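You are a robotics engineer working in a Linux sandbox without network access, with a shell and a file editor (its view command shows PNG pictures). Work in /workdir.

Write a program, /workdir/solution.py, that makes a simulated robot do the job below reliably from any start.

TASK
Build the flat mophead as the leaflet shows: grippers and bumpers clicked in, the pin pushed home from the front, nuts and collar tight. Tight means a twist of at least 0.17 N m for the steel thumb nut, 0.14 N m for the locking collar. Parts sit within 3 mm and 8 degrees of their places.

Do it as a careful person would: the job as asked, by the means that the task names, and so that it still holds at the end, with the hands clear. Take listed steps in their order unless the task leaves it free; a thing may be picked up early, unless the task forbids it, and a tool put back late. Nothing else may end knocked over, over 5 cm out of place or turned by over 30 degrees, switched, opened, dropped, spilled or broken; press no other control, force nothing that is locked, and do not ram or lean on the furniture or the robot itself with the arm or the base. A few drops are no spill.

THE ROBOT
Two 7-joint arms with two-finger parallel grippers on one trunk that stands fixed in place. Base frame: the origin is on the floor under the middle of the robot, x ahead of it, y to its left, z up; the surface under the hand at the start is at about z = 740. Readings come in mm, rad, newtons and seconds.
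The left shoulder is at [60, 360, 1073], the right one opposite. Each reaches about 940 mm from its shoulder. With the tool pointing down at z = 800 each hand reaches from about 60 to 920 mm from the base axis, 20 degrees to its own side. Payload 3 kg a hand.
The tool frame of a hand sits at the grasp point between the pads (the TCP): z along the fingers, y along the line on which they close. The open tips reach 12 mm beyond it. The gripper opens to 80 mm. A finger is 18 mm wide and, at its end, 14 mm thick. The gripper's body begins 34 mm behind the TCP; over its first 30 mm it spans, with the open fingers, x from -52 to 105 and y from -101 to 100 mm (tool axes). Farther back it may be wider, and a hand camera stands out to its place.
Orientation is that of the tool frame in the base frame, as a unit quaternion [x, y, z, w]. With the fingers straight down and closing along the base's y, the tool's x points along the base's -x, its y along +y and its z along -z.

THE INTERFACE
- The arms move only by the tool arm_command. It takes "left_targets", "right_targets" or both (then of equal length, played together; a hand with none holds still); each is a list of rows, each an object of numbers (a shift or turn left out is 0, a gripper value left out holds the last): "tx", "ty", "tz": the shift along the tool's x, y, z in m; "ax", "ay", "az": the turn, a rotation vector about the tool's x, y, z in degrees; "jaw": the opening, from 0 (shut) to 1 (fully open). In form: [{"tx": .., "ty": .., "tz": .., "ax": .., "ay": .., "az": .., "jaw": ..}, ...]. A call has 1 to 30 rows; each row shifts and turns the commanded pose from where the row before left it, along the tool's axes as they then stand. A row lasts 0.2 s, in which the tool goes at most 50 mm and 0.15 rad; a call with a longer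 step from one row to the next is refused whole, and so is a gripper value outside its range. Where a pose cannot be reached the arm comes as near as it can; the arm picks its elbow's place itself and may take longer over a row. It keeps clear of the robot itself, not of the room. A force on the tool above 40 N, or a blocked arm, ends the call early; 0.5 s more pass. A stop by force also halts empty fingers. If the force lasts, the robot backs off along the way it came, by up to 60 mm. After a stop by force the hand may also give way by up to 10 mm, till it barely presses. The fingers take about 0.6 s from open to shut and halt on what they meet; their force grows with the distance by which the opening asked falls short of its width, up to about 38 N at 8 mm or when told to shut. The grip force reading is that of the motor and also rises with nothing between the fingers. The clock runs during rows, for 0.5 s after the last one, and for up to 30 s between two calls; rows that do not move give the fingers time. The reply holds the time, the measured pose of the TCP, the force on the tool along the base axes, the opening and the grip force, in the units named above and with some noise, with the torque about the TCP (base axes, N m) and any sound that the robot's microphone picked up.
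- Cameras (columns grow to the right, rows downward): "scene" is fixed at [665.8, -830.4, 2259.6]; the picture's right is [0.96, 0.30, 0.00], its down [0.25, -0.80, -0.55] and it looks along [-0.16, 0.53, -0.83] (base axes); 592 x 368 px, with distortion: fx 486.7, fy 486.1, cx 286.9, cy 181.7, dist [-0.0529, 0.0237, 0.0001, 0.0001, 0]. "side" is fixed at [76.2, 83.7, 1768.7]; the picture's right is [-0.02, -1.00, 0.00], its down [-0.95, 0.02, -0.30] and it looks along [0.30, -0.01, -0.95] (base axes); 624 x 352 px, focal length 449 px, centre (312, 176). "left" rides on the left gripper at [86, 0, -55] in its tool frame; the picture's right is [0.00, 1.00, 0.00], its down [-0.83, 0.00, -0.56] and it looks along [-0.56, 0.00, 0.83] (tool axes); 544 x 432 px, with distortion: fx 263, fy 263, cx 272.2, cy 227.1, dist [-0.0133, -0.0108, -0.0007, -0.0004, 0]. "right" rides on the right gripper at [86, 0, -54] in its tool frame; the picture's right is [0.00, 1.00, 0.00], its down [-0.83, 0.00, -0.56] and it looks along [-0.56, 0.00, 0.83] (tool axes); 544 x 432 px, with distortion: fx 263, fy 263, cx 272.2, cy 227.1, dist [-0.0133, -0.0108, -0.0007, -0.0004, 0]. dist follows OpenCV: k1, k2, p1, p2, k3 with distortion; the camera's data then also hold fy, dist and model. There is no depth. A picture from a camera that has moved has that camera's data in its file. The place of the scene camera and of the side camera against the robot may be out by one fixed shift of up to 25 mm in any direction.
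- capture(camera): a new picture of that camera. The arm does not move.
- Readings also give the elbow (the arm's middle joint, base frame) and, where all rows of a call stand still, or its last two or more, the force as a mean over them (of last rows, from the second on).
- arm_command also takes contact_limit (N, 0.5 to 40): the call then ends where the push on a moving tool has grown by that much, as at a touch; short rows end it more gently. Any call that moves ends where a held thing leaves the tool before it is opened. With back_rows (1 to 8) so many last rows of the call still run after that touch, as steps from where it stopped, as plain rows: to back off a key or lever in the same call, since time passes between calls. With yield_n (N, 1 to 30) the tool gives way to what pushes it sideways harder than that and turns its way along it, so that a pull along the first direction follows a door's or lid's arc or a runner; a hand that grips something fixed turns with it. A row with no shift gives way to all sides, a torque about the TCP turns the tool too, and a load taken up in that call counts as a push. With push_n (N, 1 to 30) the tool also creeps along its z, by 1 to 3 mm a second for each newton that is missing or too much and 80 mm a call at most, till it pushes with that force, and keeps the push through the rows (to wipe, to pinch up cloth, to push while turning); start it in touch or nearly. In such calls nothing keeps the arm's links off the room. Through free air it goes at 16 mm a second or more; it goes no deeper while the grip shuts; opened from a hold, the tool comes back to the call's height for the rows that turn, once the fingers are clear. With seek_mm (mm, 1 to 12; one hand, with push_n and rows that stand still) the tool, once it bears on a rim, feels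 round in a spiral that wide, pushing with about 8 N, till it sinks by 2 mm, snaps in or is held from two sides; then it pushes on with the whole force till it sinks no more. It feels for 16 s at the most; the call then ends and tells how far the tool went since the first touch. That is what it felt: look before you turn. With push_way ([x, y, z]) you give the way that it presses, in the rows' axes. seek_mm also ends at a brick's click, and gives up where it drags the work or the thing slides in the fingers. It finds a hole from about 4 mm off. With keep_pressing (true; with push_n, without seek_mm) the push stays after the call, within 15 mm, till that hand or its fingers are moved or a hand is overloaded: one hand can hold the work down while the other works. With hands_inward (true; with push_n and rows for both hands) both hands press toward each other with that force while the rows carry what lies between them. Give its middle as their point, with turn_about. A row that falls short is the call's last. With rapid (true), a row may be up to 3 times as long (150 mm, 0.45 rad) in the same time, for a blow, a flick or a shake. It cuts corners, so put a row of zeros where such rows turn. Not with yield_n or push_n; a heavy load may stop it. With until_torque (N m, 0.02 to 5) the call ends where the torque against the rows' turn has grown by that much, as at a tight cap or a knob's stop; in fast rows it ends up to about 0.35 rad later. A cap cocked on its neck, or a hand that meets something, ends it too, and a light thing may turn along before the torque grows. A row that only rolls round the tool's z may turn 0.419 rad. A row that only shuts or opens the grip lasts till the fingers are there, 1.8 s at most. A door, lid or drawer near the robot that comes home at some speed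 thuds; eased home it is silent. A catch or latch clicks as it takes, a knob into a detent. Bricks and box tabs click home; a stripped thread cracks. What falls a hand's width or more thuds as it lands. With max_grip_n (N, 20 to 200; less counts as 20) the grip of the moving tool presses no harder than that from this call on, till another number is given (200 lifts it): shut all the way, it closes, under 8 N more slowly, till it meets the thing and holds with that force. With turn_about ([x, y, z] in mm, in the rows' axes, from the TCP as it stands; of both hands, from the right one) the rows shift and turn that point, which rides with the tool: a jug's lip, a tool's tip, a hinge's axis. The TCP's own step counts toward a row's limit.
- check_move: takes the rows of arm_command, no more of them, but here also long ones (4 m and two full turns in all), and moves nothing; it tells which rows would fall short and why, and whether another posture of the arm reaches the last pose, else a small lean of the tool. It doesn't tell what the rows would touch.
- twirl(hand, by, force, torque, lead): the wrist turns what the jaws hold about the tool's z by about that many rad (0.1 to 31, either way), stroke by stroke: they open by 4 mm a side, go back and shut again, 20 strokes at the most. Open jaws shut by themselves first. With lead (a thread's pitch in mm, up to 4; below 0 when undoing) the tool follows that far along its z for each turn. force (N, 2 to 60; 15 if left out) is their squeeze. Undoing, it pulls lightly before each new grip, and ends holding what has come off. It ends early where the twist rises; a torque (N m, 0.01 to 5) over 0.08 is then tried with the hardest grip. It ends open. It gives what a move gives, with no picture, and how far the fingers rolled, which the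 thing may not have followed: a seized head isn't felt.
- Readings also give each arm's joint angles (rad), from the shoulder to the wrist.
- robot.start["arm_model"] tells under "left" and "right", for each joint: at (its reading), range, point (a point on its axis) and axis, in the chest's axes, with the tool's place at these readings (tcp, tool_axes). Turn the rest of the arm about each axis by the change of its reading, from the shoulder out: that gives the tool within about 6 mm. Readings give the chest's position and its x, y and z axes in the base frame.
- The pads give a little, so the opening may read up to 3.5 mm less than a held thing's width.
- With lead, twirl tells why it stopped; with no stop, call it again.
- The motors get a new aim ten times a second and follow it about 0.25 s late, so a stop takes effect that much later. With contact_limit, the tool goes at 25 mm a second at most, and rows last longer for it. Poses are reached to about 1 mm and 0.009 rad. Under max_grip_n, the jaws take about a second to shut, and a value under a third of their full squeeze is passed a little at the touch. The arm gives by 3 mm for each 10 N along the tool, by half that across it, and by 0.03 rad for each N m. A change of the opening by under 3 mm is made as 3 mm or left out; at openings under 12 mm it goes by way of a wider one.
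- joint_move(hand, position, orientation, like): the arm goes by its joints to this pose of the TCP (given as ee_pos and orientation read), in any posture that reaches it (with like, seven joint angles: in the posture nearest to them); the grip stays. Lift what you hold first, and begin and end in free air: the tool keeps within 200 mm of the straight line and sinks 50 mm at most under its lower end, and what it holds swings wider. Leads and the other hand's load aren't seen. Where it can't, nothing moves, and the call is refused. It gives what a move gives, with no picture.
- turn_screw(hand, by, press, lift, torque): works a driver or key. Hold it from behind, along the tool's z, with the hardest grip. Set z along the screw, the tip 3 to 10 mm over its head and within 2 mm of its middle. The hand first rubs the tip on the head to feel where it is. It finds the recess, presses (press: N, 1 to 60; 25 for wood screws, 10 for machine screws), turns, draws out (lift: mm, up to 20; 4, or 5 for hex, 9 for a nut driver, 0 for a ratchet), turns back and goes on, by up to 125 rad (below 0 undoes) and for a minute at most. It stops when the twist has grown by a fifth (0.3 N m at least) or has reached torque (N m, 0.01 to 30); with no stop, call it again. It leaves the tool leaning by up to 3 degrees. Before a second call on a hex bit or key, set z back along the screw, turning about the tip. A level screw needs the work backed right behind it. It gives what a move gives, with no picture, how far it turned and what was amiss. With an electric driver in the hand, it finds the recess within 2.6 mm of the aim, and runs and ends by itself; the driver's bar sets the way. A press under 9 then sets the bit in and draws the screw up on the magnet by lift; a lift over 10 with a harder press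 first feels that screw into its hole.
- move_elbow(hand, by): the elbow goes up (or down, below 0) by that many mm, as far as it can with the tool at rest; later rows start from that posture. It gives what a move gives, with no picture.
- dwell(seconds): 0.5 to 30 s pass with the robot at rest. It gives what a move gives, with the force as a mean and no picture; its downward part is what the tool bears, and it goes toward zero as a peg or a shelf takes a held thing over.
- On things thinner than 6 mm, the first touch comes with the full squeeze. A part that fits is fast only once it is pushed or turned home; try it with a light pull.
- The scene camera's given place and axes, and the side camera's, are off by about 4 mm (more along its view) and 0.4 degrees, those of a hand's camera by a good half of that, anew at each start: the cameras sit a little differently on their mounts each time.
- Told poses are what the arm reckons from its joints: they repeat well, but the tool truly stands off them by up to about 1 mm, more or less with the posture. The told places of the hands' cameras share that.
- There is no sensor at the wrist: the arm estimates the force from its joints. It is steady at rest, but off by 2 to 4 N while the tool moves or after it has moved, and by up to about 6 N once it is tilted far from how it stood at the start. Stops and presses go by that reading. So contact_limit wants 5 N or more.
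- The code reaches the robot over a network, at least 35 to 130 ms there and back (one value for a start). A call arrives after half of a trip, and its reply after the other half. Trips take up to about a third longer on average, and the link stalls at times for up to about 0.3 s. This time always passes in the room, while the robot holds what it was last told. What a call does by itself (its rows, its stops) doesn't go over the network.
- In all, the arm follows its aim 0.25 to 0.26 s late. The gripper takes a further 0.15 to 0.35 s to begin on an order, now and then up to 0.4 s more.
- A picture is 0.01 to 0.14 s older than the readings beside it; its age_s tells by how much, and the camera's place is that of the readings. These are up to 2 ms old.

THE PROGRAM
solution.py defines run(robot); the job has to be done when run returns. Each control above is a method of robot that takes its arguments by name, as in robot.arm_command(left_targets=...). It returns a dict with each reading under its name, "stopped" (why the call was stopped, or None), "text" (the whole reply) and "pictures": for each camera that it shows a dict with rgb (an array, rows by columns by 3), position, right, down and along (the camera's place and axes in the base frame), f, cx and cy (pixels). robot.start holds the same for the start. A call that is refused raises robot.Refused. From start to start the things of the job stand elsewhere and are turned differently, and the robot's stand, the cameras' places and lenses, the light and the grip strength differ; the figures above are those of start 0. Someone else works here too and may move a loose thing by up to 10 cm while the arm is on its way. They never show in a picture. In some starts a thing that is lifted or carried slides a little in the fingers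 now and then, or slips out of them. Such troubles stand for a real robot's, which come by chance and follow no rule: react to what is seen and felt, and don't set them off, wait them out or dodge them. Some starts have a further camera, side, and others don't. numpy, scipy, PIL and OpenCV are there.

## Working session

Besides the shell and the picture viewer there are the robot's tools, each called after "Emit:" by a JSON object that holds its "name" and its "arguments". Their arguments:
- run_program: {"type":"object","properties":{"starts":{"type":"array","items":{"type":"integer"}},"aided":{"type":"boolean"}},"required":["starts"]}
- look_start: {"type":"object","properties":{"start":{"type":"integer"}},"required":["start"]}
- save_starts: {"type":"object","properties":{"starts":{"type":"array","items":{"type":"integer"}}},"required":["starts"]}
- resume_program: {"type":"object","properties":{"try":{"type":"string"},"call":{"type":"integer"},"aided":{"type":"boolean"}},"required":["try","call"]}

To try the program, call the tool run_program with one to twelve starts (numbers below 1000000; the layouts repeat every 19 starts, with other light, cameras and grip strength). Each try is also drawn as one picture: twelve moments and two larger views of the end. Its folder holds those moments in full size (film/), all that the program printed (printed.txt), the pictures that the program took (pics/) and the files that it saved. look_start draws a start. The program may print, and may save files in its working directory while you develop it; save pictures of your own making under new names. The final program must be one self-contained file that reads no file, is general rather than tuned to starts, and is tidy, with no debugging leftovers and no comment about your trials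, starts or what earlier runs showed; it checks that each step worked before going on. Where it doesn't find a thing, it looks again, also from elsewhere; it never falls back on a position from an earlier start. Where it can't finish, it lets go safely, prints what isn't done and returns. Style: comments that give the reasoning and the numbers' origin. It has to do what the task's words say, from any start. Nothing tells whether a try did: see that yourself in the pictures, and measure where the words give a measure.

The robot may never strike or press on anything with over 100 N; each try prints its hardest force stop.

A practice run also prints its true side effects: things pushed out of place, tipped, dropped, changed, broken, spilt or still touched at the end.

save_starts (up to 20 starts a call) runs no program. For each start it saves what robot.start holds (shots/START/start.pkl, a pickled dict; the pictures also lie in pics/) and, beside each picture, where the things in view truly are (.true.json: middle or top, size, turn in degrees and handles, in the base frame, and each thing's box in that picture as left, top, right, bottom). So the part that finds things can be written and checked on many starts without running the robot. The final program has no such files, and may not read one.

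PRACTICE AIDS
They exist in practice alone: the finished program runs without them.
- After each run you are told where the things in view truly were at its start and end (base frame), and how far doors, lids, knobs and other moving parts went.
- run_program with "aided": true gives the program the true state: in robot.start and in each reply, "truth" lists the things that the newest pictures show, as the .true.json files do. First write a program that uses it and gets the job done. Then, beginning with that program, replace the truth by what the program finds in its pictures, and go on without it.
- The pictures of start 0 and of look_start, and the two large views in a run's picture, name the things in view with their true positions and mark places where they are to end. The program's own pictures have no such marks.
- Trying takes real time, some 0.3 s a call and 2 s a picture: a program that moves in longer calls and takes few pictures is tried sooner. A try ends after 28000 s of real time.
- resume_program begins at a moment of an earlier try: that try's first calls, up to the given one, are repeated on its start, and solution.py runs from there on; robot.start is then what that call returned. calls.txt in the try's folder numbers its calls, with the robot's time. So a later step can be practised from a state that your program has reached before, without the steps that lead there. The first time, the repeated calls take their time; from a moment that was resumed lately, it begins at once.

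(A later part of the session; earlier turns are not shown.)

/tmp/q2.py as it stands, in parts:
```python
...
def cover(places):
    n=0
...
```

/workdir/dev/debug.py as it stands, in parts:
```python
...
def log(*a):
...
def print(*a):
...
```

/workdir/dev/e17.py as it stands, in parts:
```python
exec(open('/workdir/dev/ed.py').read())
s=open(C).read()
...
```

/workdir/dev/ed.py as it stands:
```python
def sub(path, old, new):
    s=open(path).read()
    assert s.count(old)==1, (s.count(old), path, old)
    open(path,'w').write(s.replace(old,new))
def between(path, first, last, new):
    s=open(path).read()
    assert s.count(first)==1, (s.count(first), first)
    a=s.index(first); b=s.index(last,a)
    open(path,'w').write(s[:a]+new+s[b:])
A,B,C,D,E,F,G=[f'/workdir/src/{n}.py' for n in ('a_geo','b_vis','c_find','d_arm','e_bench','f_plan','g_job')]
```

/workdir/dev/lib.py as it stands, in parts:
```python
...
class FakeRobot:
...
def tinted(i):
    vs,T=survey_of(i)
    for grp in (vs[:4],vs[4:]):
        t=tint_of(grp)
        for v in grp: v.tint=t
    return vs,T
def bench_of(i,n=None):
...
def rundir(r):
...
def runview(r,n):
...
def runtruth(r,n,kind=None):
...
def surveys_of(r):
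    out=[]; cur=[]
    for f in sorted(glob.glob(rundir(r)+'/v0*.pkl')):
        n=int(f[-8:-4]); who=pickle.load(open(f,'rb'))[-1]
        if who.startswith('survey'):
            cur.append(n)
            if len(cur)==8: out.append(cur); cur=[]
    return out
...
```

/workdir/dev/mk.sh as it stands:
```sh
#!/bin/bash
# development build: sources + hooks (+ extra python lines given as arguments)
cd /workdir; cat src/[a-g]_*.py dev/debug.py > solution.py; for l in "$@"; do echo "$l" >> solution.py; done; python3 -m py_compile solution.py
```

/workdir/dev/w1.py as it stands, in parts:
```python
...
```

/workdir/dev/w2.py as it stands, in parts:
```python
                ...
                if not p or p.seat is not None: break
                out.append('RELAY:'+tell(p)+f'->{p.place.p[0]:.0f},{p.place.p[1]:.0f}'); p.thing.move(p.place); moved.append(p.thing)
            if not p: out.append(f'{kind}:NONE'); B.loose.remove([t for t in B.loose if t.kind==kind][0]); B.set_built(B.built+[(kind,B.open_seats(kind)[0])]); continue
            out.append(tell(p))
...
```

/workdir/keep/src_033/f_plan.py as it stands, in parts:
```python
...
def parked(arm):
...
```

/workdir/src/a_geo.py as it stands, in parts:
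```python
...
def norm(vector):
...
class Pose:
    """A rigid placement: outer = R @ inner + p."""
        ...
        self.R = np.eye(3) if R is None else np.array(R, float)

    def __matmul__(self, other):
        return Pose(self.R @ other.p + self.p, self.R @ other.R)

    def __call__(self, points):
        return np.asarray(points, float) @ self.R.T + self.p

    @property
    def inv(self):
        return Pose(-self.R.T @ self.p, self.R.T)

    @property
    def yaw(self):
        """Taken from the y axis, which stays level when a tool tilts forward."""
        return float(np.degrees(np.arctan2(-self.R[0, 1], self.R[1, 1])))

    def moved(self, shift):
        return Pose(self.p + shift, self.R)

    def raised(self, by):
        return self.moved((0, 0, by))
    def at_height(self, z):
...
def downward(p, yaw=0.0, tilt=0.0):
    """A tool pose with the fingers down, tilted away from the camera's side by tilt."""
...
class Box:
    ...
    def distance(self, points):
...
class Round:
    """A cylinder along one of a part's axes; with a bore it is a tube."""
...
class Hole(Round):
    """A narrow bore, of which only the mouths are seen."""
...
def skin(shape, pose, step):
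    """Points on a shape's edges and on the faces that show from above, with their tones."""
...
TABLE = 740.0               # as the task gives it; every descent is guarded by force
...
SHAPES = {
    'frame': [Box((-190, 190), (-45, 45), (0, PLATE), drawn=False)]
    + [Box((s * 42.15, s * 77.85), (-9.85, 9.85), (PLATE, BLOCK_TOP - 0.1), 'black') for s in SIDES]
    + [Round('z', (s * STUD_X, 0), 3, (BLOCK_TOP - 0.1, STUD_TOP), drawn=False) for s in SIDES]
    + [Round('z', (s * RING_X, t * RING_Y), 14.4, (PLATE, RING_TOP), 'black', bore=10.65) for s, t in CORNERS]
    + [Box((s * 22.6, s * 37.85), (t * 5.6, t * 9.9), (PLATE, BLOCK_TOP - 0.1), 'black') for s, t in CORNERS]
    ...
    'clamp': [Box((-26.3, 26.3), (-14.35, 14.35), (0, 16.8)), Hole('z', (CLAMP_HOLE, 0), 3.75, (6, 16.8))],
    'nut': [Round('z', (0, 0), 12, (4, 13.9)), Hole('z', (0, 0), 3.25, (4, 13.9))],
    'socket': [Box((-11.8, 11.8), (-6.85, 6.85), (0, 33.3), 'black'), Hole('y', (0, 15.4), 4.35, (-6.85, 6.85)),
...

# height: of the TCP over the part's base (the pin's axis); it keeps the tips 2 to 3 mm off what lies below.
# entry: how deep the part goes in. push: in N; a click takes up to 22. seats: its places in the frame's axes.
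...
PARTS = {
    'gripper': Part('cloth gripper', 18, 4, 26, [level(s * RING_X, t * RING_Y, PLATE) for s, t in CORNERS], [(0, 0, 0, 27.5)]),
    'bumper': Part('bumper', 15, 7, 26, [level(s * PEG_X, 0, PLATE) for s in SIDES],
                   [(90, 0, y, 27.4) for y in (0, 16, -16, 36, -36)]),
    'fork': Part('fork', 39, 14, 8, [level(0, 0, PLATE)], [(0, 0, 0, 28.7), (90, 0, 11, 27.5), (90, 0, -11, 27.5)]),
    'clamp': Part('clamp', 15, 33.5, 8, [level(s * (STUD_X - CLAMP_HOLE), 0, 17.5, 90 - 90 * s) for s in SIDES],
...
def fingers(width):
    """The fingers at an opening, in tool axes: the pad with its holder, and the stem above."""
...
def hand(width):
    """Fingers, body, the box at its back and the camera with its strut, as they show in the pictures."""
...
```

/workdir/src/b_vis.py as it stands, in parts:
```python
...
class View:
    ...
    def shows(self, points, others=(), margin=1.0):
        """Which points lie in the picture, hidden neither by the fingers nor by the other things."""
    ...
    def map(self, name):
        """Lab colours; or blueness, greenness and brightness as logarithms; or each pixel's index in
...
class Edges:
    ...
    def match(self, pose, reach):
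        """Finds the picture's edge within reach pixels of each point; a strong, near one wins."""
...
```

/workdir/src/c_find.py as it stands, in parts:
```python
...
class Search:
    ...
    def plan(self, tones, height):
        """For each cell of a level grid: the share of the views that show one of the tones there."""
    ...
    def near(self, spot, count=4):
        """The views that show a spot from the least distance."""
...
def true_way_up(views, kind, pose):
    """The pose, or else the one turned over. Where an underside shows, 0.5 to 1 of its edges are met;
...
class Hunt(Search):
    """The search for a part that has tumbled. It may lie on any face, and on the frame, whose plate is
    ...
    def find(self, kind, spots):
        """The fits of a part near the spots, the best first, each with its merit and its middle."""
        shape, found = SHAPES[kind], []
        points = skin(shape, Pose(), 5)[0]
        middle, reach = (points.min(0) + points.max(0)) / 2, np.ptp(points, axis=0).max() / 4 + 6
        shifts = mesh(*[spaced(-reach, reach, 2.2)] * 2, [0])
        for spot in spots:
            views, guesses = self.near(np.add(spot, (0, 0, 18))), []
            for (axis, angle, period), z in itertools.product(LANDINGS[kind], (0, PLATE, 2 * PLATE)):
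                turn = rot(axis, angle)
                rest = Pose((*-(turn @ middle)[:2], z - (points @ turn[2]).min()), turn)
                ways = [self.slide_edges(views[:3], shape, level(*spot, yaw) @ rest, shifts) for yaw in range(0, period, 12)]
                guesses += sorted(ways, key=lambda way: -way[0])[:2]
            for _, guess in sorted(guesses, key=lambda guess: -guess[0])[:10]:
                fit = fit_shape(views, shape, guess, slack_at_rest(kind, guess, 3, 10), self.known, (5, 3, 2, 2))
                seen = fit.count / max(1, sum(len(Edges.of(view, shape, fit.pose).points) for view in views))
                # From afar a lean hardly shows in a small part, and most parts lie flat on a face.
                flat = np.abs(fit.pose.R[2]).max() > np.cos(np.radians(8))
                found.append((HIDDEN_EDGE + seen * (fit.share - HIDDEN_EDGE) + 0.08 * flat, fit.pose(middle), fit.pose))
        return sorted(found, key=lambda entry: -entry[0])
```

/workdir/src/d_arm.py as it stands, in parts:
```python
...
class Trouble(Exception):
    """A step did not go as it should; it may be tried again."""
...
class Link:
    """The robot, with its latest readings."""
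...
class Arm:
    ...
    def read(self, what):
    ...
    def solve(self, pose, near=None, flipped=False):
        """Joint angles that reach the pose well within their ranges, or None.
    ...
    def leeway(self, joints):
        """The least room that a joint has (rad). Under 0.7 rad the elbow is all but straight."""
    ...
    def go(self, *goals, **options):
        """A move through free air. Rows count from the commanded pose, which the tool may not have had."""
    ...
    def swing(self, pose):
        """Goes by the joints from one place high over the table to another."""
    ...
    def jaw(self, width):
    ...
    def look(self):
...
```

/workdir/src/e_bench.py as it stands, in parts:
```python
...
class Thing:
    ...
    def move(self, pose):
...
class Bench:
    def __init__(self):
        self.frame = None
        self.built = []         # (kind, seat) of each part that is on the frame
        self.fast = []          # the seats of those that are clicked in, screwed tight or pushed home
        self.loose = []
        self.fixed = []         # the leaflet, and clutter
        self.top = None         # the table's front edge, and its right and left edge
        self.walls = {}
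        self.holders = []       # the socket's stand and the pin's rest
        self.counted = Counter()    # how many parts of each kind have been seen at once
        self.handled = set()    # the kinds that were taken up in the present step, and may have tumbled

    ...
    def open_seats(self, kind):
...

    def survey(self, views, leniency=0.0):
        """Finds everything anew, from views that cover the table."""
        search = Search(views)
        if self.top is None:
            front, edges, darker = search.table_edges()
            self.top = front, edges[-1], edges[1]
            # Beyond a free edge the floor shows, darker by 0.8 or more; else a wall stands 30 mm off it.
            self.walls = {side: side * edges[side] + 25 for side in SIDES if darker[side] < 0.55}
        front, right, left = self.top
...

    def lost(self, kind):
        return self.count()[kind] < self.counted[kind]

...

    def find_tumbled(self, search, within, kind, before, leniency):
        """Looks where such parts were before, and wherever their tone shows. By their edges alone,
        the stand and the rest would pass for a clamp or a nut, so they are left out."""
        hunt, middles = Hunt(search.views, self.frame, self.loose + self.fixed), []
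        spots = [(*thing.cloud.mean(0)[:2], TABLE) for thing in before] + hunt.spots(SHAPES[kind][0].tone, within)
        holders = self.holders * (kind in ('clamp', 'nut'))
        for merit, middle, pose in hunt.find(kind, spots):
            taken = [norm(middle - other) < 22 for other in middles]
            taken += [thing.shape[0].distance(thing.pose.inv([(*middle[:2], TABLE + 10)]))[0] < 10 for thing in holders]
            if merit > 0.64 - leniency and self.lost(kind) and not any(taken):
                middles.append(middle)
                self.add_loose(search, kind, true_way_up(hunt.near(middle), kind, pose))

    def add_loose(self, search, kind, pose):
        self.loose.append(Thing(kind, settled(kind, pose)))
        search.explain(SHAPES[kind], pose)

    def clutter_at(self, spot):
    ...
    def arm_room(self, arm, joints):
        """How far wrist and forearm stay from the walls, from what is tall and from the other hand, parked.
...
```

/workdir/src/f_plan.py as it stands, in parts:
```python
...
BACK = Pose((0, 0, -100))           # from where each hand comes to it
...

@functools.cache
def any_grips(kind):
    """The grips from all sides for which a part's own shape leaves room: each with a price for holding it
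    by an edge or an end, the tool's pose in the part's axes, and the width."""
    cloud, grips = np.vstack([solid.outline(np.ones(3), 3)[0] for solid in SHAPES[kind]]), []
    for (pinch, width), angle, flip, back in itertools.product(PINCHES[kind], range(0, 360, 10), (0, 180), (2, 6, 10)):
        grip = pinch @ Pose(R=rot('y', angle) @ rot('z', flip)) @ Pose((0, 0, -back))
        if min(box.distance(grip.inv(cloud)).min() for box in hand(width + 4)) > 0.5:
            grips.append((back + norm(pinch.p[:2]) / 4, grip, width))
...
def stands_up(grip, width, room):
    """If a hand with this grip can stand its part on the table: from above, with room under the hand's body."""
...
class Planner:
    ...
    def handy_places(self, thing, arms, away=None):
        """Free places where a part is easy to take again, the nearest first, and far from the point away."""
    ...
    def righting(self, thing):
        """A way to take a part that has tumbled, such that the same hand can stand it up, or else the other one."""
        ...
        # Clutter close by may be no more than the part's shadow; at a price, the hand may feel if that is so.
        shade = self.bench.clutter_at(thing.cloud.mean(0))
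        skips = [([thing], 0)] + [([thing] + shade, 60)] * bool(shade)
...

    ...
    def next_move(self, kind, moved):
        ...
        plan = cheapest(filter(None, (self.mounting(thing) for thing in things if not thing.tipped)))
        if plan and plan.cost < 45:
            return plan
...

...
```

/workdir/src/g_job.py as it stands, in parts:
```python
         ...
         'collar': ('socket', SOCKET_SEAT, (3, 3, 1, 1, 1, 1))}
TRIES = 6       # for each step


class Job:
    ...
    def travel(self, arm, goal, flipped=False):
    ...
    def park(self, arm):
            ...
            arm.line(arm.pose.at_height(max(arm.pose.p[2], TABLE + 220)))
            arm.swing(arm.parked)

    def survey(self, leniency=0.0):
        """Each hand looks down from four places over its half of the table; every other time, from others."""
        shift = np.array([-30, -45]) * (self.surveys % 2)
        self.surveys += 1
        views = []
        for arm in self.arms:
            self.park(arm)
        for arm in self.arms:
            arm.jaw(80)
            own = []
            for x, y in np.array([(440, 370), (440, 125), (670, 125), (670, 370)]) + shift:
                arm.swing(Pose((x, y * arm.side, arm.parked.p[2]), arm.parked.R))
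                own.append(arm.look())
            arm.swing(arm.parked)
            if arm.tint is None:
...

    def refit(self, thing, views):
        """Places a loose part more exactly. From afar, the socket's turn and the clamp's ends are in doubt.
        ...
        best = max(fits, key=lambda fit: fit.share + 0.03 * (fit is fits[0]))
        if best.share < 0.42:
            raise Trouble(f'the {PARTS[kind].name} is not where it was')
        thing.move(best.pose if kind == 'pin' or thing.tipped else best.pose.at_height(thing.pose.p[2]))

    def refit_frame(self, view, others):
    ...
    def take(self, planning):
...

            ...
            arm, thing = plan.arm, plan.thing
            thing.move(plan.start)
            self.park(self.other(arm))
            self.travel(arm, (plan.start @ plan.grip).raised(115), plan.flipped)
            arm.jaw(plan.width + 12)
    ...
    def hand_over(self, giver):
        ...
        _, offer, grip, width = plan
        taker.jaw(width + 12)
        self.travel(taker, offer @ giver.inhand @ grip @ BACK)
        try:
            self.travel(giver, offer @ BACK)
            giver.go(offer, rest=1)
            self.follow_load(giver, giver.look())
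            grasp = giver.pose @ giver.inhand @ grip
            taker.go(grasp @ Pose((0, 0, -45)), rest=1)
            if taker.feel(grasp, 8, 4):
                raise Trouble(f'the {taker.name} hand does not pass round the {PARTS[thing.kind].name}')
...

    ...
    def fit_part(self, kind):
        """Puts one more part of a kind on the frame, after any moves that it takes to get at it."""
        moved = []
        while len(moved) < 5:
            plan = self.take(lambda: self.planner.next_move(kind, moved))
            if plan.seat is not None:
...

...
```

```bash
cd /workdir && export OMP_NUM_THREADS=1 && cat >> /tmp/q2.py <<'E'
ex=[(620,370,0),(620,210,0),(440,250,-32)]
b=cover(base+ex); c=cover([(x-30,y-45,t) for x,y,t in base+ex])
print()
for x,r,q in zip(range(260,960,20),b,c):
    if x%40==20: print(x,''.join(map(str,np.minimum(r,9))),' ',''.join(map(str,np.minimum(q,9))))
for i in (0,1,3,14):
    B=bench_of(i); link=Link(FakeRobot(i))
    for n in ('left','right'):
        a=Arm(link,n); o=[]
        for x,y,t in base+ex:
            for sh in (0,1):
                j=a.solve(downward((x-30*sh,(y-45*sh)*a.side,1035),0,t)); o.append(None if j is None else (round(a.leeway(j),2),round(B.arm_room(a,j))))
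        print(i,n,' '.join(str(q).replace('np.float64','').replace(' ','') for q in o))
E
python3 /tmp/q2.py | tail -27
```

```text
260 22333333333344455554455555444333333333322222   22233333334445555556655555554443333333222222
300 23333333333444455555455555444333333333322222   22233333344445555556665555554444333333222222
340 23333333333444455555455555444433333333332222   22333333344445555556665555554444333333222222
380 23333333333444455555555555444433333333332222   22333333444445555566665555554444333333322222
420 33444333334455556665656655555443333344433222   33445555667778888899999888887776655554433333
460 44555555556677788887878888777665555555544333   34465555667778889999999998887776655565433334
500 57666777788999999999999899999887777776655444   45666668899999999999999999999998886666554444
540 56666677788999999999898999999988777766665434   34566667788899999999999988889988776666552233
580 56666666778988999988898898988888666666665522   44666677788899889989999898878988776666554222
620 56655666779987898788999778777887766665565442   44665567887798889999999998888877777555644222
660 66566666779977888998998888877798766666656442   44655777877799899999999999889877777665544422
700 55566667768878888998987888887787666666655433   35555555666888877999999987788876655555554332
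740 55555555577787777779998777776776655555555443   45555556678888899999999999988887765555554443
780 55555556677888877899999887788777666555555544   44555556667788679999999977778876665555553333
820 55555555667777776799999776677677555545555433   33444344444454445667777654445534444334433221
860 34433333445544444456866444443454433333344332   33443344443355445567666554445433444333343211
900 42222234445432333444344423222345433332222430   12222233333344433233443322234433333222221000
940 22222233434442222332222222222444333332222210   02222223333444422333343332244443333222222000
0 left ((0.6),89) ((0.51),110) ((0.78),139) ((0.76),143) ((0.56),111) ((0.65),124) ((0.8),89) ((0.95),122) ((0.92),89) ((0.82),118) ((1.0),144) ((0.94),150) ((0.78),125) ((0.72),126)
0 right ((0.6),322) ((0.51),323) ((0.78),275) ((0.76),252) ((0.57),111) ((0.65),124) ((0.8),191) ((0.95),171) ((0.92),236) ((0.82),230) ((1.0),173) ((0.94),194) ((0.78),254) ((0.72),274)
1 left ((0.6),42) ((0.51),62) ((0.78),92) ((0.76),95) ((0.56),145) ((0.64),158) ((0.8),41) ((0.95),75) ((0.92),42) ((0.82),70) ((1.0),96) ((0.94),103) ((0.78),78) ((0.72),79)
1 right ((0.6),426) ((0.51),428) ((0.78),291) ((0.76),252) ((0.57),158) ((0.65),180) ((0.8),281) ((0.95),263) ((0.92),335) ((0.82),328) ((1.0),254) ((0.94),267) ((0.78),343) ((0.72),350)
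3 left ((0.6),37) ((0.51),58) ((0.78),87) ((0.76),91) ((0.57),140) ((0.65),153) ((0.8),36) ((0.95),70) ((0.92),37) ((0.82),65) ((1.0),92) ((0.94),98) ((0.78),73) ((0.72),74)
3 right ((0.6),338) ((0.51),310) ((0.78),278) ((0.76),252) ((0.57),154) ((0.65),174) ((0.8),218) ((0.95),210) ((0.92),282) ((0.82),284) ((1.0),234) ((0.94),258) ((0.78),286) ((0.72),268)
14 left ((0.6),87) ((0.51),108) ((0.78),137) ((0.76),140) ((0.56),190) ((0.65),203) ((0.8),86) ((0.95),120) ((0.92),87) ((0.82),115) ((1.0),142) ((0.94),148) ((0.78),123) ((0.72),124)
14 right ((0.6),482) ((0.51),449) ((0.78),292) ((0.76),252) ((0.57),266) ((0.65),269) ((0.8),320) ((0.95),323) ((0.92),399) ((0.82),407) ((0.99),353) ((0.94),315) ((0.78),385) ((0.72),350)
```

```bash
cd /workdir && export OMP_NUM_THREADS=1 && cat > /tmp/q3.py <<'E'
import re,glob
for d in sorted(glob.glob('/workdir/runs/04[567]_*')):
    tipped=False; best={}; 
    for l in open(d+'/log.txt'):
        m=re.match(r'\[(\d+) t\d+\] +(.*)',l)
        if not m: continue
        n,t=int(m[1]),m[2]
        if t.startswith('PLAN'):
            if tipped and best: print(d[-11:],kind,{k:v for k,v in best.items()},'replan')
            tipped='tipped True' in t; kind=re.search(r"\('(\w+)'",t); kind=kind and kind[1]; best={}
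        elif tipped and t.startswith('FIT refit<take'):
            s=float(re.search(r'share ([0-9.]+)',t)[1]); 
            if s>best.get(n,(0,))[0]: best[n]=(s,re.search(r'lean ([0-9.]+)',t)[1])
        elif tipped and best and (t.startswith('PRINT Trouble') or t.startswith('lay<') or 'hand_over' in t[:40] or 'stand_up' in t[:50]):
            print(d[-11:],kind,best,t[:70] if t.startswith('PRINT') else 'TAKEN'); best={}; tipped=False
E
python3 /tmp/q3.py
```

```text
(no output)
```

```bash
cd /workdir && grep -m3 "tipped True" runs/047_start2[03]/log.txt | cut -c1-300; grep -m3 "FIT refit" runs/047_start23/log.txt | cut -c1-200
```

```text
[23 t46]     FIT refit<take gripper (626.4, 358.6, 739.2; yaw -45.0, lean 0.0) share 0.98 n 42 d [ 1.05 -0.3  -0.79  0.    0.    0.  ]
[23 t46]     FIT refit<take gripper (626.4, 358.6, 739.2; yaw -45.0, lean 0.0) share 0.98 n 42 d [ 1.07 -0.28 -0.76  0.    0.    0.  ]
[25 t47]     FIT refit<take gripper (626.4, 358.2, 738.4; yaw -45.0, lean 0.0) share 1.00 n 57 d [ 0.35 -0.29 -1.58 -0.    0.    0.  ]
```

```bash
cd /workdir && grep -m4 "PLAN" runs/047_start23/log.txt | cut -c1-330; sed -i "s/tipped='tipped True' in t;/tipped=\"'tipped', True\" in t or \"'tipped', np.True_\" in t;/" /tmp/q3.py; python3 /tmp/q3.py | cut -c1-200
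```

```text
[19 t22] PLAN gripper ('gripper', np.float64(5.3), 'left', 'grasp', (625.8, 359.6, 758.0; yaw -45.0, lean 0.0), 'w', 27.5, 'seat', (-124.0, 24.0, 10.0; yaw -0.0, lean 0.0), 'tool', (630.5, 148.8, 768.0; yaw -44.0, lean 0.0), 'tipped', False, (625.8, 359.6, 740.0; yaw -45.0, lean 0.0))
[54 t86] PLAN gripper ('gripper', np.float64(5.3), 'left', 'grasp', (507.0, 207.7, 758.0; yaw -60.1, lean 0.0), 'w', 27.5, 'seat', (-124.0, 24.0, 10.0; yaw -0.0, lean 0.0), 'tool', (630.3, 148.9, 768.0; yaw -44.0, lean 0.0), 'tipped', False, (507.0, 207.7, 740.0; yaw -60.1, lean 0.0))
[79 t141] PLAN gripper ('gripper', np.float64(5.4), 'left', 'grasp', (542.4, 272.0, 758.0; yaw -45.0, lean 0.0), 'w', 27.5, 'seat', (-124.0, -24.0, 10.0; yaw -0.0, lean 0.0), 'tool', (582.8, 146.0, 768.0; yaw -43.7, lean 0.0), 'tipped', False, (542.4, 272.0, 740.0; yaw -45.0, lean 0.0))
[104 t174] PLAN gripper ('gripper', np.float64(7.7), 'left', 'grasp', (603.4, 278.1, 758.0; yaw -75.0, lean 0.0), 'w', 27.5, 'seat', (124.0, -24.0, 10.0; yaw -0.0, lean 0.0), 'tool', (588.6, -101.7, 768.0; yaw -43.9, lean 0.0), 'tipped', False, (603.4, 278.1, 740.0; yaw -75.0, lean 0.0))
046_start19 gripper {90: (0.89, '1.4'), 92: (0.87, '1.7')} TAKEN
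046_start19 gripper {144: (0.98, '1.4'), 146: (1.0, '1.8')} TAKEN
046_start19 gripper {181: (1.0, '2.6'), 183: (1.0, '2.6')} TAKEN
046_start19 gripper {250: (1.0, '2.8'), 252: (0.95, '2.8')} TAKEN
046_start19 gripper {319: (0.98, '5.9'), 321: (0.97, '1.6')} TAKEN
046_start25 gripper {58: (1.0, '1.0'), 60: (1.0, '1.0')} PRINT Trouble in fitting cloth gripper 1: something is in the way at t
046_start25 nut {87: (0.48, '74.5'), 89: (0.4, '66.7')} PRINT Trouble in fitting cloth gripper 1: the thumb nut is not where i
046_start25 gripper {116: (1.0, '0.9'), 118: (0.99, '0.8')} TAKEN
046_start25 gripper {250: (1.0, '3.3'), 252: (1.0, '0.5')} TAKEN
046_start25 gripper {306: (1.0, '10.1'), 308: (1.0, '0.9')} TAKEN
046_start25 gripper {343: (1.0, '12.0'), 345: (0.99, '0.7')} replan
047_start20 nut {280: (0.84, '2.0'), 282: (0.82, '0.7')} TAKEN
047_start20 nut {433: (0.83, '17.9')} replan
047_start20 nut {436: (0.86, '19.7'), 438: (0.78, '1.4')} replan
047_start20 nut {444: (0.81, '7.9'), 446: (0.82, '1.4')} PRINT Trouble in fitting thumb nut 2: there is no clear way for the ri
047_start20 nut {486: (0.77, '5.1'), 488: (0.77, '0.4')} TAKEN
047_start20 socket {634: (0.95, '90.0'), 636: (0.9, '89.4')} TAKEN
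047_start21 nut {353: (0.75, '23.8')} replan
047_start21 nut {355: (0.74, '21.5'), 357: (0.53, '22.2')} TAKEN
047_start21 nut {403: (0.76, '1.8'), 405: (0.68, '2.8')} TAKEN
047_start23 fork {251: (0.89, '15.9'), 253: (0.88, '15.9')} TAKEN
047_start23 socket {517: (0.77, '88.6'), 519: (0.6, '88.6')} TAKEN
047_start23 socket {561: (0.69, '85.1')} replan
047_start23 socket {585: (0.7, '85.1')} replan
047_start23 socket {611: (0.64, '88.3')} replan
047_start23 socket {636: (0.63, '87.0')} replan
047_start24 fork {243: (0.99, '89.1'), 245: (0.97, '89.3')} PRINT Trouble in fitting the fork: something is in the way at the fork
047_start24 fork {272: (0.98, '89.4'), 274: (0.97, '89.3')} TAKEN
047_start24 nut {429: (0.68, '89.0'), 431: (0.45, '89.1')} PRINT Trouble in fitting thumb nut 1: the jaws shut on 0.0 mm, not on 
047_start24 nut {459: (0.88, '3.1'), 461: (0.86, '2.1')} TAKEN
047_start24 socket {651: (0.79, '79.6'), 653: (0.6, '78.6')} replan
047_start24 socket {656: (0.74, '78.4'), 658: (0.6, '80.1')} TAKEN
047_start26 bumper {155: (1.0, '7.3'), 157: (0.98, '7.3')} TAKEN
047_start26 nut {485: (0.76, '83.1'), 487: (0.59, '84.9')} PRINT Trouble in fitting thumb nut 2: something is in the way at the t
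047_start26 nut {514: (0.51, '89.7'), 516: (0.4, '85.6')} PRINT Trouble in fitting thumb nut 2: the thumb nut is not where it wa
047_start26 nut {559: (0.68, '89.7')} replan
047_start27 socket {729: (0.87, '89.8'), 731: (0.83, '89.9')} TAKEN
047_start28 fork {229: (0.87, '84.0'), 231: (0.85, '84.2')} TAKEN
047_start28 fork {269: (0.97, '89.5'), 271: (0.95, '89.3')} TAKEN
047_start28 nut {540: (0.73, '3.2'), 542: (0.69, '4.6')} TAKEN
```

```bash
cd /workdir && export OMP_NUM_THREADS=1 && python3 - <<'E'
exec(open('dev/ed.py').read())
# hub
sub(A,"""    'nut': [Round('z', (0, 0), 12, (4, 13.9)), Hole('z', (0, 0), 3.25, (4, 13.9))],""",
"""    'nut': [Round('z', (0, 0), 12, (4, 13.9)), Round('z', (0, 0), 7.2, (0, 4)), Hole('z', (0, 0), 3.25, (0, 13.9))],""")
# expected counts, doubts
sub(E,"""        self.counted = Counter()    # how many parts of each kind have been seen at once
""","""        self.mirages = []       # places where a part seemed to lie, and did not from near by
        self.counted = Counter(socket=1)    # how many parts of a kind have to be in sight; nothing hides the socket
""")
between(E,"    def find_tumbled(","    def add_loose(",'''    def doubt(self, kind, middle):
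        """How much less a find counts at this place. By their edges alone, the stand and the rest
        pass for a clamp or a nut, and so do some spots on the frame."""
        holders = [thing.shape[0].distance(thing.pose.inv([(*middle[:2], TABLE + 10)]))[0] < 10 for thing in self.holders]
        return 0.17 * (kind in ('clamp', 'nut')) * (any(holders) + sum(norm(middle - spot) < 20 for spot in self.mirages))

    def find_tumbled(self, search, within, kind, before, leniency):
        """Looks where such parts were before, and wherever their tone shows."""
        hunt, middles = Hunt(search.views, self.frame, self.loose + self.fixed), []
        spots = [(*thing.cloud.mean(0)[:2], TABLE) for thing in before] + hunt.spots(SHAPES[kind][0].tone, within)
        finds = [(merit - self.doubt(kind, middle), middle, pose) for merit, middle, pose in hunt.find(kind, spots)]
        for merit, middle, pose in sorted(finds, key=lambda find: -find[0]):
            if merit > 0.64 - leniency and self.lost(kind) and all(norm(middle - other) > 22 for other in middles):
                middles.append(middle)
                self.add_loose(search, kind, true_way_up(hunt.near(middle), kind, pose))

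''')
sub(C,'''"""The fits of a part near the spots, the best first, each with its merit and its middle."""''','''"""The fits of a part near the spots, each with its merit and its middle."""''')
sub(C,"        return sorted(found, key=lambda entry: -entry[0])\n","        return found\n")
# survey
between(G,"    def survey(self","            arm.swing(arm.parked)\n            if arm.tint",'''    def survey(self, leniency=0.0):
        """Each hand looks down on its half of the table from the lookouts; every other time, from beside them."""
        shift = np.array([-30, -45, 0]) * (self.surveys % 2)
        self.surveys += 1
        views = []
        for arm in self.arms:
            self.park(arm)
        for arm in self.arms:
            arm.jaw(80)
            own = []
            for x, y, tilt in LOOKOUTS + shift:
                arm.swing(downward((x, y * arm.side, arm.parked.p[2]), 0, tilt))
                own.append(arm.look())
''')
sub(G,"TRIES = 6       # for each step\n","""# The x, y and tilt of the left hand. From these, each spot of the table shows at least twice, past the fingers.
LOOKOUTS = [(440, 370, -20), (440, 250, -32), (440, 125, -20), (670, 125, -20), (620, 210, 0), (620, 370, 0), (670, 370, -20)]
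TRIES = 6       # for each step
""")
sub(G,"""        if best.share < 0.42:
            raise Trouble(f'the {PARTS[kind].name} is not where it was')
        thing.move(best.pose if kind == 'pin' or thing.tipped else best.pose.at_height(thing.pose.p[2]))
""","""        middle = thing.cloud.mean(0)
        # On the frame, chance meets up to 0.6 of the edges of a small grey part.
        if best.share < (0.62 if kind == 'nut' and len(views) > 1 else 0.42):
            self.bench.mirages.append(middle)
            raise Trouble(f'the {PARTS[kind].name} is not where it was')
        if thing.tipped and len(views) == 1:
            # One picture misjudges depth, so the part goes along the line of sight to the height that it had.
            seen = (best.pose @ thing.pose.inv)(middle)
            sight = seen - views[0].camera.p
            best.pose = best.pose.moved(sight * (middle[2] - seen[2]) / sight[2])
        thing.move(best.pose if kind == 'pin' or thing.tipped else best.pose.at_height(thing.pose.p[2]))
""")
sub(G,"""        taker.jaw(width + 12)
        self.travel(taker, offer @ giver.inhand @ grip @ BACK)
        try:
            self.travel(giver, offer @ BACK)
            giver.go(offer, rest=1)
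""","""        self.travel(giver, offer @ BACK)
        taker.jaw(width + 12)
        self.travel(taker, offer @ giver.inhand @ grip @ BACK)
        try:
            giver.go(offer, rest=1)
""")
sub(G,"""        moved = []
        while len(moved) < 5:""","""        moved = []
        self.bench.counted |= {kind: len(PARTS[kind].seats) - len(self.bench.open_seats(kind)) + 1}
        while len(moved) < 5:""")
E
grep -n "hand_over" -B3 -A30 dev/lg.py | head -5; python3 dev/lg.py 47/20 446 470 '^((?!FIT).)*$' 260 | head -30
```

```text
447 take L 2 (416.5 -137.2 784.6 -74.1 1.4) F[1.1 1. 1.2] w35.5
448 take L 8 {cl: 8} (417.3 -136.3 754.5 -74.0 1.4) F[1.1 0.6 1. ] w35.5
449 shut L 1 (417.2 -136.3 754.4 -74.0 1.4) F[1.2 0.7 0.9] w23.5
451 grip L 2 (416.6 -136.3 780.1 -74.0 1.4) F[ 1.6 0 -0.9] w23.5
455 PRINT Trouble in fitting thumb nut 2: there is no clear way for the right hand.
455 STEP fitting thumb nut 2
456 stand_clear L 14 {cl: 15} (417.3 -135.8 849.7 -74.0 1.4) F[ 1.3 0.7 -0.9] w23.5
457 try_routes L J (417.0 -135.9 815.0 -103.9 2.7) F[1.6 0.7 1. ] w23.5
458 try_routes L 1 {cl: 12} (417.6 -134.7 815.1 -104.1 2.8) F[1.6 1.2 0.9] w23.5
459 set_down L 30 {cl: 6} (416.9 -134.7 754.8 -104.1 2.8) F[ 2.7 0.6 -0.1] w23.5 STOP27 touch
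460 let_go L 1 (416.9 -134.7 754.8 -104.1 2.8) F[2.3 0.5 0.2] w33.6
461 stand_clear L 1 (416.8 -134.7 754.8 -104.1 2.8) F[2.3 0.6 0.1] w39.6
462 stand_clear L 2 (416.9 -134.5 804.6 -104.1 2.8) F[ 1.8 0.7 -1. ] w39.6
463 try_routes L J (439.5 370.4 1035.6 0.2 19.7) F[ 2.4 -0.1 -0.7] w39.6
464 try_routes L 1 {cl: 12} (440.4 369.1 1034.1 -0.0 20.5) F[ 2.5 -0.6 -0.9] w39.6
465 survey L 1 (440.2 369.6 1034.8 0.1 20.4) F[ 2.4 -0.7 -1.1] w79.7
467 survey L J (440.1 125.9 1035.0 0.1 20.0) F[ 1.6 0.7 -0.3] w79.7
469 survey L J (669.9 125.0 1035.0 -0.0 20.0) F[0.5 0.7 0.1] w79.7
```

```bash
cd /workdir && export OMP_NUM_THREADS=1 && cat > dev/r12.py <<'E'
exec(open('/workdir/dev/lib.py').read())
import types
def lean(P): return round(float(np.degrees(np.arccos(np.clip(P.R[2,2],-1,1)))))
_fw=fit_widely; last=[0]
def fit_widely(*a):
    f=_fw(*a); last[0]=max(last[0],f.share); return f
for r,kind,ns in [('47/20','nut',(280,282)),('47/20','nut',(433,)),('47/20','nut',(436,438)),('47/20','nut',(486,488)),('47/21','nut',(353,)),('47/21','nut',(355,357)),('47/21','nut',(403,405)),('47/24','nut',(429,431)),('47/24','nut',(459,461)),('47/26','nut',(485,487)),('47/26','nut',(514,516)),('47/28','nut',(540,542)),('46/25','nut',(87,89)),
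   ('47/23','socket',(517,519)),('47/23','socket',(561,)),('47/23','socket',(585,)),('47/23','socket',(611,)),('47/24','socket',(651,653)),('47/23','fork',(251,253))]:
    b=max(int(f[-8:-4]) for f in glob.glob(rundir(r)+'/bench*.pkl') if int(f[-8:-4])<ns[0])
    B=bench_of(r,b); th=[t for t in B.loose if t.kind==kind and t.tipped][0]; J=types.SimpleNamespace(bench=B); vs=[runview(r,n) for n in ns]
    mid=lambda: th.pose((0,0,{'nut':7,'socket':47.5,'fork':22.4}[kind]))
    T=min(runtruth(r,ns[-1],kind) or [dict(centre=[0,0,0],tilt=0)],key=lambda t:norm(mid()-t['centre']))
    out=f'{r} {kind} true t{T["tilt"]:.0f}: from d{(mid()-T["centre"]).round(1)} t{lean(th.pose)}'
    for k in range(1,len(vs)+1):
        last[0]=0
        try: Job.refit(J,th,vs[:k]); out+=f' | {last[0]:.2f} d{(mid()-T["centre"]).round(1)} t{lean(th.pose)}'
        except Trouble: out+=f' | {last[0]:.2f} REJ'
    print(out,flush=True)
E
python3 dev/r12.py
```

```text
47/20 nut true t180: from d[ 0.9  0.2 -0.7] t180 | 0.83 d[ 0.2  1.8 -0.7] t179 | 0.80 d[-0.1  1.6 -1.8] t179Traceback (most recent call last):
  File "/workdir/dev/r12.py", line 12, in <module>
    T=min(runtruth(r,ns[-1],kind) or [dict(centre=[0,0,0],tilt=0)],key=lambda t:norm(mid()-t['centre']))
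          ~~~~~~~~^^^^^^^^^^^^^^^
  File "<string>", line 66, in runtruth
FileNotFoundError: [Errno 2] No such file or directory: '/workdir/runs/047_start20/truth0433.pkl'
```

```bash
cd /workdir && export OMP_NUM_THREADS=1 && python3 - <<'E'
s=open('dev/r12.py').read()
s=s.replace("T=min(runtruth(r,ns[-1],kind) or [dict(centre=[0,0,0],tilt=0)]","T=min([t for f in glob.glob(rundir(r)+'/truth0*.pkl') if ns[0]-22<int(f[-8:-4])<=ns[-1] for t in runtruth(r,int(f[-8:-4]),kind)] or [dict(centre=[0,0,0],tilt=0)]")
open('dev/r12.py','w').write(s)
E
python3 dev/r12.py
```

```text
47/20 nut true t180: from d[ 0.9  0.2 -0.7] t180 | 0.83 d[ 0.2  1.8 -0.7] t179 | 0.80 d[-0.1  1.6 -1.8] t179
47/20 nut true t0: from d[ 418.4 -137.7  746.4] t180 | 0.95 d[ 418.2 -138.1  746.4] t179
47/20 nut true t0: from d[ 418.8 -136.9  749.2] t162 | 0.87 d[ 418.5 -137.4  749.2] t160 | 0.83 d[ 418.2 -137.8  746. ] t179
47/20 nut true t180: from d[ 1.  -0.1 -0.5] t180 | 0.85 d[ 2.  -0.1 -0.5] t178 | 0.81 d[ 1.7  0.4 -1.6] t178
47/21 nut true t180: from d[-1.6 -0.9  3.9] t180 | 0.86 d[ 0.3 -1.3  3.9] t179
47/21 nut true t180: from d[0.6 0.2 5.5] t160 | 0.73 d[0.8 0.6 5.5] t158 | 0.67 d[0.6 0.5 1.2] t178
47/21 nut true t180: from d[-0.5 -2.2 -0.4] t180 | 0.83 d[-0.3  1.8 -0.4] t178 | 0.72 d[0.9 1.2 2.5] t179
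47/24 nut true t0: from d[-24.8 -54.1  -4.2] t88 | 0.57 d[-25.4 -54.6  -4.2] t91 | 0.40 REJ
47/24 nut true t0: from d[-2.5  0.4  3.5] t1 | 0.87 d[-0.6 -2.9  3.5] t3 | 0.85 d[-0.8 -1.2 -0.2] t2
47/26 nut true t0: from d[ -36.4 -212.4  -24.4] t95 | 0.60 d[ -36.2 -208.9  -24.4] t97 | 0.65 d[ -38.4 -207.5  -22.8] t97
47/26 nut true t0: from d[  30.3 -197.1  -19.1] t94 | 0.42 REJ | 0.41 REJ
47/28 nut true t180: from d[-0.1 -2.  -0.1] t177 | 0.71 d[ 1.2  0.3 -0.1] t178 | 0.70 d[ 0.9 -0.4  0.1] t177
46/25 nut true t0: from d[114.6  77.2  23.8] t84 | 0.57 d[117.2  72.6  23.8] t84 | 0.38 REJ
47/23 socket true t91: from d[-1.1  0.7 -3.1] t91 | 0.77 d[ 0.2 -0.4 -3. ] t89 | 0.59 d[-1.1 -0.8 -1.7] t91
47/23 socket true t90: from d[-0.7  2.3 -2.2] t90 | 0.67 d[-3.3  0.1  5.2] t88
47/23 socket true t90: from d[-0.5  2.2 -2.4] t90 | 0.68 d[-3.3  0.1  5. ] t86
47/23 socket true t90: from d[-0.8  2.3 -2. ] t91 | 0.64 d[ 1.5 -0.  -2. ] t88
47/24 socket true t80: from d[-1.7  0.2  2.3] t80 | 0.75 d[ 1.9 -1.8  2.4] t80 | 0.60 d[-1.1 -0.1 -2.4] t78
47/23 fork true t16: from d[-1.1  1.8 -1.9] t16 | 0.89 d[-1.2  0.1 -1.9] t16 | 0.88 d[-1.1 -0.1 -1.6] t16
```

```bash
cd /workdir && export OMP_NUM_THREADS=1 && python3 - <<'E'
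exec(open('dev/ed.py').read())
sub(A,'''# height: of the TCP over the part's base (the pin's axis)''','''
@functools.cache
def middle_of(kind):
    points = skin(SHAPES[kind], Pose(), 5)[0]
    return (points.min(0) + points.max(0)) / 2


# height: of the TCP over the part's base (the pin's axis)''')
sub(C,"""        middle, reach = (points.min(0) + points.max(0)) / 2, np.ptp(points, axis=0).max() / 4 + 6
""","""        middle, reach = middle_of(kind), np.ptp(points, axis=0).max() / 4 + 6
""")
sub(E,"""    @property
    def tipped(self):""","""    @property
    def middle(self):
        return self.pose(middle_of(self.kind))

    @property
    def tipped(self):""")
sub(E,"""        self.mirages = []       # places where a part seemed to lie, and did not from near by
""","""        self.sought = set()     # the things that a hand has gone for
""")
between(E,"    def doubt(","    def add_loose(",'''    def find_tumbled(self, search, within, kind, before, leniency):
        """Looks where such parts were before, and wherever their tone shows."""
        hunt, finds, middles = Hunt(search.views, self.frame, self.loose + self.fixed), [], []
        spots = [(*thing.middle[:2], TABLE) for thing in before] + hunt.spots(SHAPES[kind][0].tone, within)
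        for merit, middle, pose in hunt.find(kind, spots):
            # By their edges alone, the stand and the rest pass for a clamp or a nut.
            on_holder = any(thing.shape[0].distance(thing.pose.inv([(*middle[:2], TABLE + 10)])) < 10 for thing in self.holders)
            merit -= 0.17 * (on_holder and kind in ('clamp', 'nut'))
            # So do some spots on the frame; what a hand has gone for in vain comes later.
            in_vain = sum(thing.tipped and norm(thing.middle - middle) < 20 for thing in self.sought)
            finds += [(merit - 0.15 * in_vain, middle, pose)] * int(merit > 0.64 - leniency)
        for _, middle, pose in sorted(finds, key=lambda find: -find[0]):
            if self.lost(kind) and all(norm(middle - other) > 22 for other in middles):
                middles.append(middle)
                self.add_loose(search, kind, true_way_up(hunt.near(middle), kind, pose))

''')
between(G,"        middle = thing.cloud.mean(0)\n","        thing.move(best.pose if kind",'''        # On the frame, chance meets up to 0.6 of the edges of a nut that isn't there.
        if best.share < (0.6 if kind == 'nut' and len(views) > 1 else 0.42):
            raise Trouble(f'the {PARTS[kind].name} is not where it was')
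        if thing.tipped and len(views) == 1:
            # One picture misjudges depth, so the part goes along the line of sight to the height that it had.
            seen = best.pose(middle_of(kind))
            sight = seen - views[0].camera.p
            best.pose = best.pose.moved(sight * (thing.middle[2] - seen[2]) / sight[2])
''')
sub(G,"""            thing.move(plan.start)
""","""            thing.move(plan.start)
            self.bench.sought.add(thing)
""")
sub(F,"self.bench.clutter_at(thing.cloud.mean(0))","self.bench.clutter_at(thing.middle)")
sub(G,"""        moved = []
        self.bench.counted |= {kind: len(PARTS[kind].seats) - len(self.bench.open_seats(kind)) + 1}
""","""        moved = []
        self.bench.expect(kind)
""")
sub(E,"""    def lost(self, kind):""","""    def expect(self, kind):
        \"\"\"One more part of a kind than is built in must lie somewhere, if only on its side.\"\"\"
        self.counted |= {kind: 1 + sum(built == kind for built, _ in self.built)}

    def lost(self, kind):""")
s=open('dev/lib.py').read()
s=s.replace("if len(cur)==8:","if len(cur)==(8 if int(str(r).split('/')[0])<49 else 14):").replace("for grp in (vs[:4],vs[4:]):\n            a=Arm","for grp in (vs[:len(vs)//2],vs[len(vs)//2:]):\n            a=Arm")
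open('dev/lib.py','w').write(s)
E
python3 dev/r12.py | tail -7 & python3 dev/w1.py "[14]" | cut -c1-250; wait; python3 dev/w2.py "[14]" 2>&1 | tail -2; sed -n '/^UNDERSIDES/,/^Part = /p' src/a_geo.py
```

```text
46/25 nut true t0: from d[114.6  77.2  23.8] t84 | 0.57 d[117.2  72.6  23.8] t84 | 0.39 REJ
47/23 socket true t91: from d[-1.1  0.7 -3.1] t91 | 0.77 d[ 0.2 -0.4 -3.1] t89 | 0.59 d[-1.1 -0.8 -1.7] t91
47/23 socket true t90: from d[-0.7  2.3 -2.2] t90 | 0.67 d[ 0.4  0.2 -2. ] t88
47/23 socket true t90: from d[-0.5  2.2 -2.4] t90 | 0.68 d[ 0.4  0.1 -2.2] t86
47/23 socket true t90: from d[-0.8  2.3 -2. ] t91 | 0.64 d[ 1.6 -0.1 -2. ] t88
47/24 socket true t80: from d[-1.7  0.2  2.3] t80 | 0.75 d[ 1.8 -1.8  2.3] t80 | 0.58 d[-1.1 -0.1 -2.4] t78
47/23 fork true t16: from d[-1.1  1.8 -1.9] t16 | 0.89 d[-1.2  0.1 -1.9] t16 | 0.87 d[-1.1 -0.1 -1.6] t16
14 69.7 top (np.float64(452.5), np.float64(-442.5), np.float64(560.0)) {1: np.float64(585.0)} miss ['nut', 'socketTIP'] err 3.2 maxy 420 clutter [(673, -192, 51, 64), (546, -55, 10, 57), (544, -31, 49, 7), (544, -184, 14, 22)]
                                     ^^^^^^^^^
AttributeError: 'NoneType' object has no attribute 'p'
UNDERSIDES = {'gripper': (9.85, [Hole('z', (0, 0), 10.2, (0, 7))]),
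              'bumper': (7.65, [Hole('z', (0, s * PEG_Y), 4, (0.4, 7)) for s in SIDES]),
              'clamp': (8.4, [Groove((-26, 26), (s * 10.5, s * 10.5), (0, 0)) for s in SIDES]),
              'nut': (8.95, [Round('z', (0, 0), 7.2, (0, 4))])}


@functools.cache
def middle_of(kind):
    points = skin(SHAPES[kind], Pose(), 5)[0]
    return (points.min(0) + points.max(0)) / 2


# height: of the TCP over the part's base (the pin's axis); it keeps the tips 2 to 3 mm off what lies below.
# entry: how deep the part goes in. push: in N; a click takes up to 22. seats: its places in the frame's axes.
# holds: the hand's yaw and place on the part, and the width that the jaws then read; the best comes first.
# The order of the parts is the leaflet's.
Part = namedtuple('Part', 'name height entry push seats holds')
```

```bash
cd /workdir && export OMP_NUM_THREADS=1 && python3 - <<'E'
s=open('dev/w2.py').read()
s=s.replace("                out.append('RELAY:'","                if p.place is None: out.append(f'RIGHT:{p.thing.kind}{p.arm.name[0]}{p.cost:.0f} {p.start@p.grip} direct {stands_up(p.grip,p.width,10)}'); p.thing.move(next(P.handy_places(p.thing,arms))); continue\n                out.append('RELAY:'")
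s=s.replace("B.loose.remove([t for t in B.loose if t.kind==kind][0]);","[B.loose.remove(t) for t in [t for t in B.loose if t.kind==kind][:1]];")
open('dev/w2.py','w').write(s)
E
python3 dev/w2.py "range(14,19)" & python3 dev/w2.py "range(0,14)" ; wait
```

```text
14 13 RIGHT:socketl16 (577.8, -181.3, 765.8; yaw 4.1, lean 21.6) direct True grL10 grL10 grL11 grL11 buL23 buR26 foL1 clR44/t22/o14 RELAY:clL5/w->762,292 clL5 nuR10 nut:NONE soR2 piR7 coR17/t12
0 22 grL12 grL19 grL23 grL43/t-22 buL14 buR14 foR4 clL35/t-22 clL38/t-22 nuR10 nuR27/t12 soL3 piR7 coL4
15 12 grL10 grL10 grL11 grL11 buL13 buR16 foL1 clL4 clR6 nuR10 nuR15 soR4 piL5 coR4
16 10 grL10 grL10 grL11 grL11 buL14 buR17 foL11/o11 clL4 clR5 nuR10 nuR13 soR2 piL3 coR9
1 18 grL10 grL10 grL13 grL18 buR13 buL29 foL11/o11 clR5 clL25/t-12/o14 nuR11 nuR18 soL2 piL7 coR2
17 12 grL10 grL10 grL12 grL13 buR14 buL17 foL11/o11 clL6 RELAY:clL23/t12/w->760,90 clL6 nuR10 nuR12 soR0 piR6 coR2
2 12 grL10 grL10 grL12 grL14 buL13 buR14 foL0 clL4 clL5 nuR10 nuR18 soR1 piL13 coR3
18 11 grL10 grL10 grL12 grL13 buL13 buR14 foL0 clL12/o14 clL34/t-22 nuR10 nuR11 soR1 piR23/t12 coR13
3 19 grL10 grL10 grL18 grL22 buR14 buL46/o16 foL1 clL5 clR9 nuR10 nuR20 soR3 piL6 coR2
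4 11 grL10 grL10 grL12 grL12 buL14 buR43/t12/o16 foL0 clL4 clR21/t-12 nuR10 nuR13 soR1 piR6 coR3
5 11 grL10 grL10 grL12 grL12 buR21/o16 buL30 foL1 clL4 clR4 nuR10 nuR12 soR1 piL20/t-12 coL3
6 12 grL10 grL10 grL10 grL10 buR13 buL13 foL0 clL4 clL21/t12 nuR11 nuR29/t12 soR3 piL23 coL20/t12
7 13 grL10 grL10 grL12 grL12 buL30 RELAY:buR28/o36->812,-235 buR13 foL0 clL4 RELAY:clR21/o14->788,-85 clR19/o14 nuR10 nuR12 soR2 piR5 coR3
8 10 grL10 grL10 grL12 grL12 buR14 buL16 foL11/o11 clL3 clL4 nuR10 nuR12 soR1 piL23 coL2
9 12 grL10 grL10 grL14 grL18 buL13 buR14 foL11/o11 clL6 RELAY:clL6/w->415,162 clL5 nuR10 nuR13 soR1 piL6 coR3
10 11 FREE:piR1->462,-408 grL10 grL10 grL12 grL12 buR14 buL14 foL11/o11 clR3 clL12/o14 nuR10 nuR12 soL0 piR3 coR3
11 19 grL11 grL12 grR14 grL24 buR14 buL16 foL0 clL5 clR14 nuR10 nuR18 soL1 piR23 coR3
12 23 grL10 grL10 grL21 grL21 buL13 buR22/o16 foL1 clL5 clR23/t-12 nuR11 nuL14 soL2 piR7 coR3
13 11 FREE:piR33/t-12->712,-182 grL10 grL10 grL13 grL13 buL13 buR23/o16 foL0 clR3 clL4 nuR10 nuR15 soR0 piR4 coR2
```

```bash
cd /workdir && sed -i 's/if plan and plan.cost < 45:/if plan and plan.cost < 50:/' src/f_plan.py && dev/mk.sh "$(cat dev/x_drop2.py)" "DROPS={k:(1,0.5) for k in PARTS}"
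```

```text
(no output)
```

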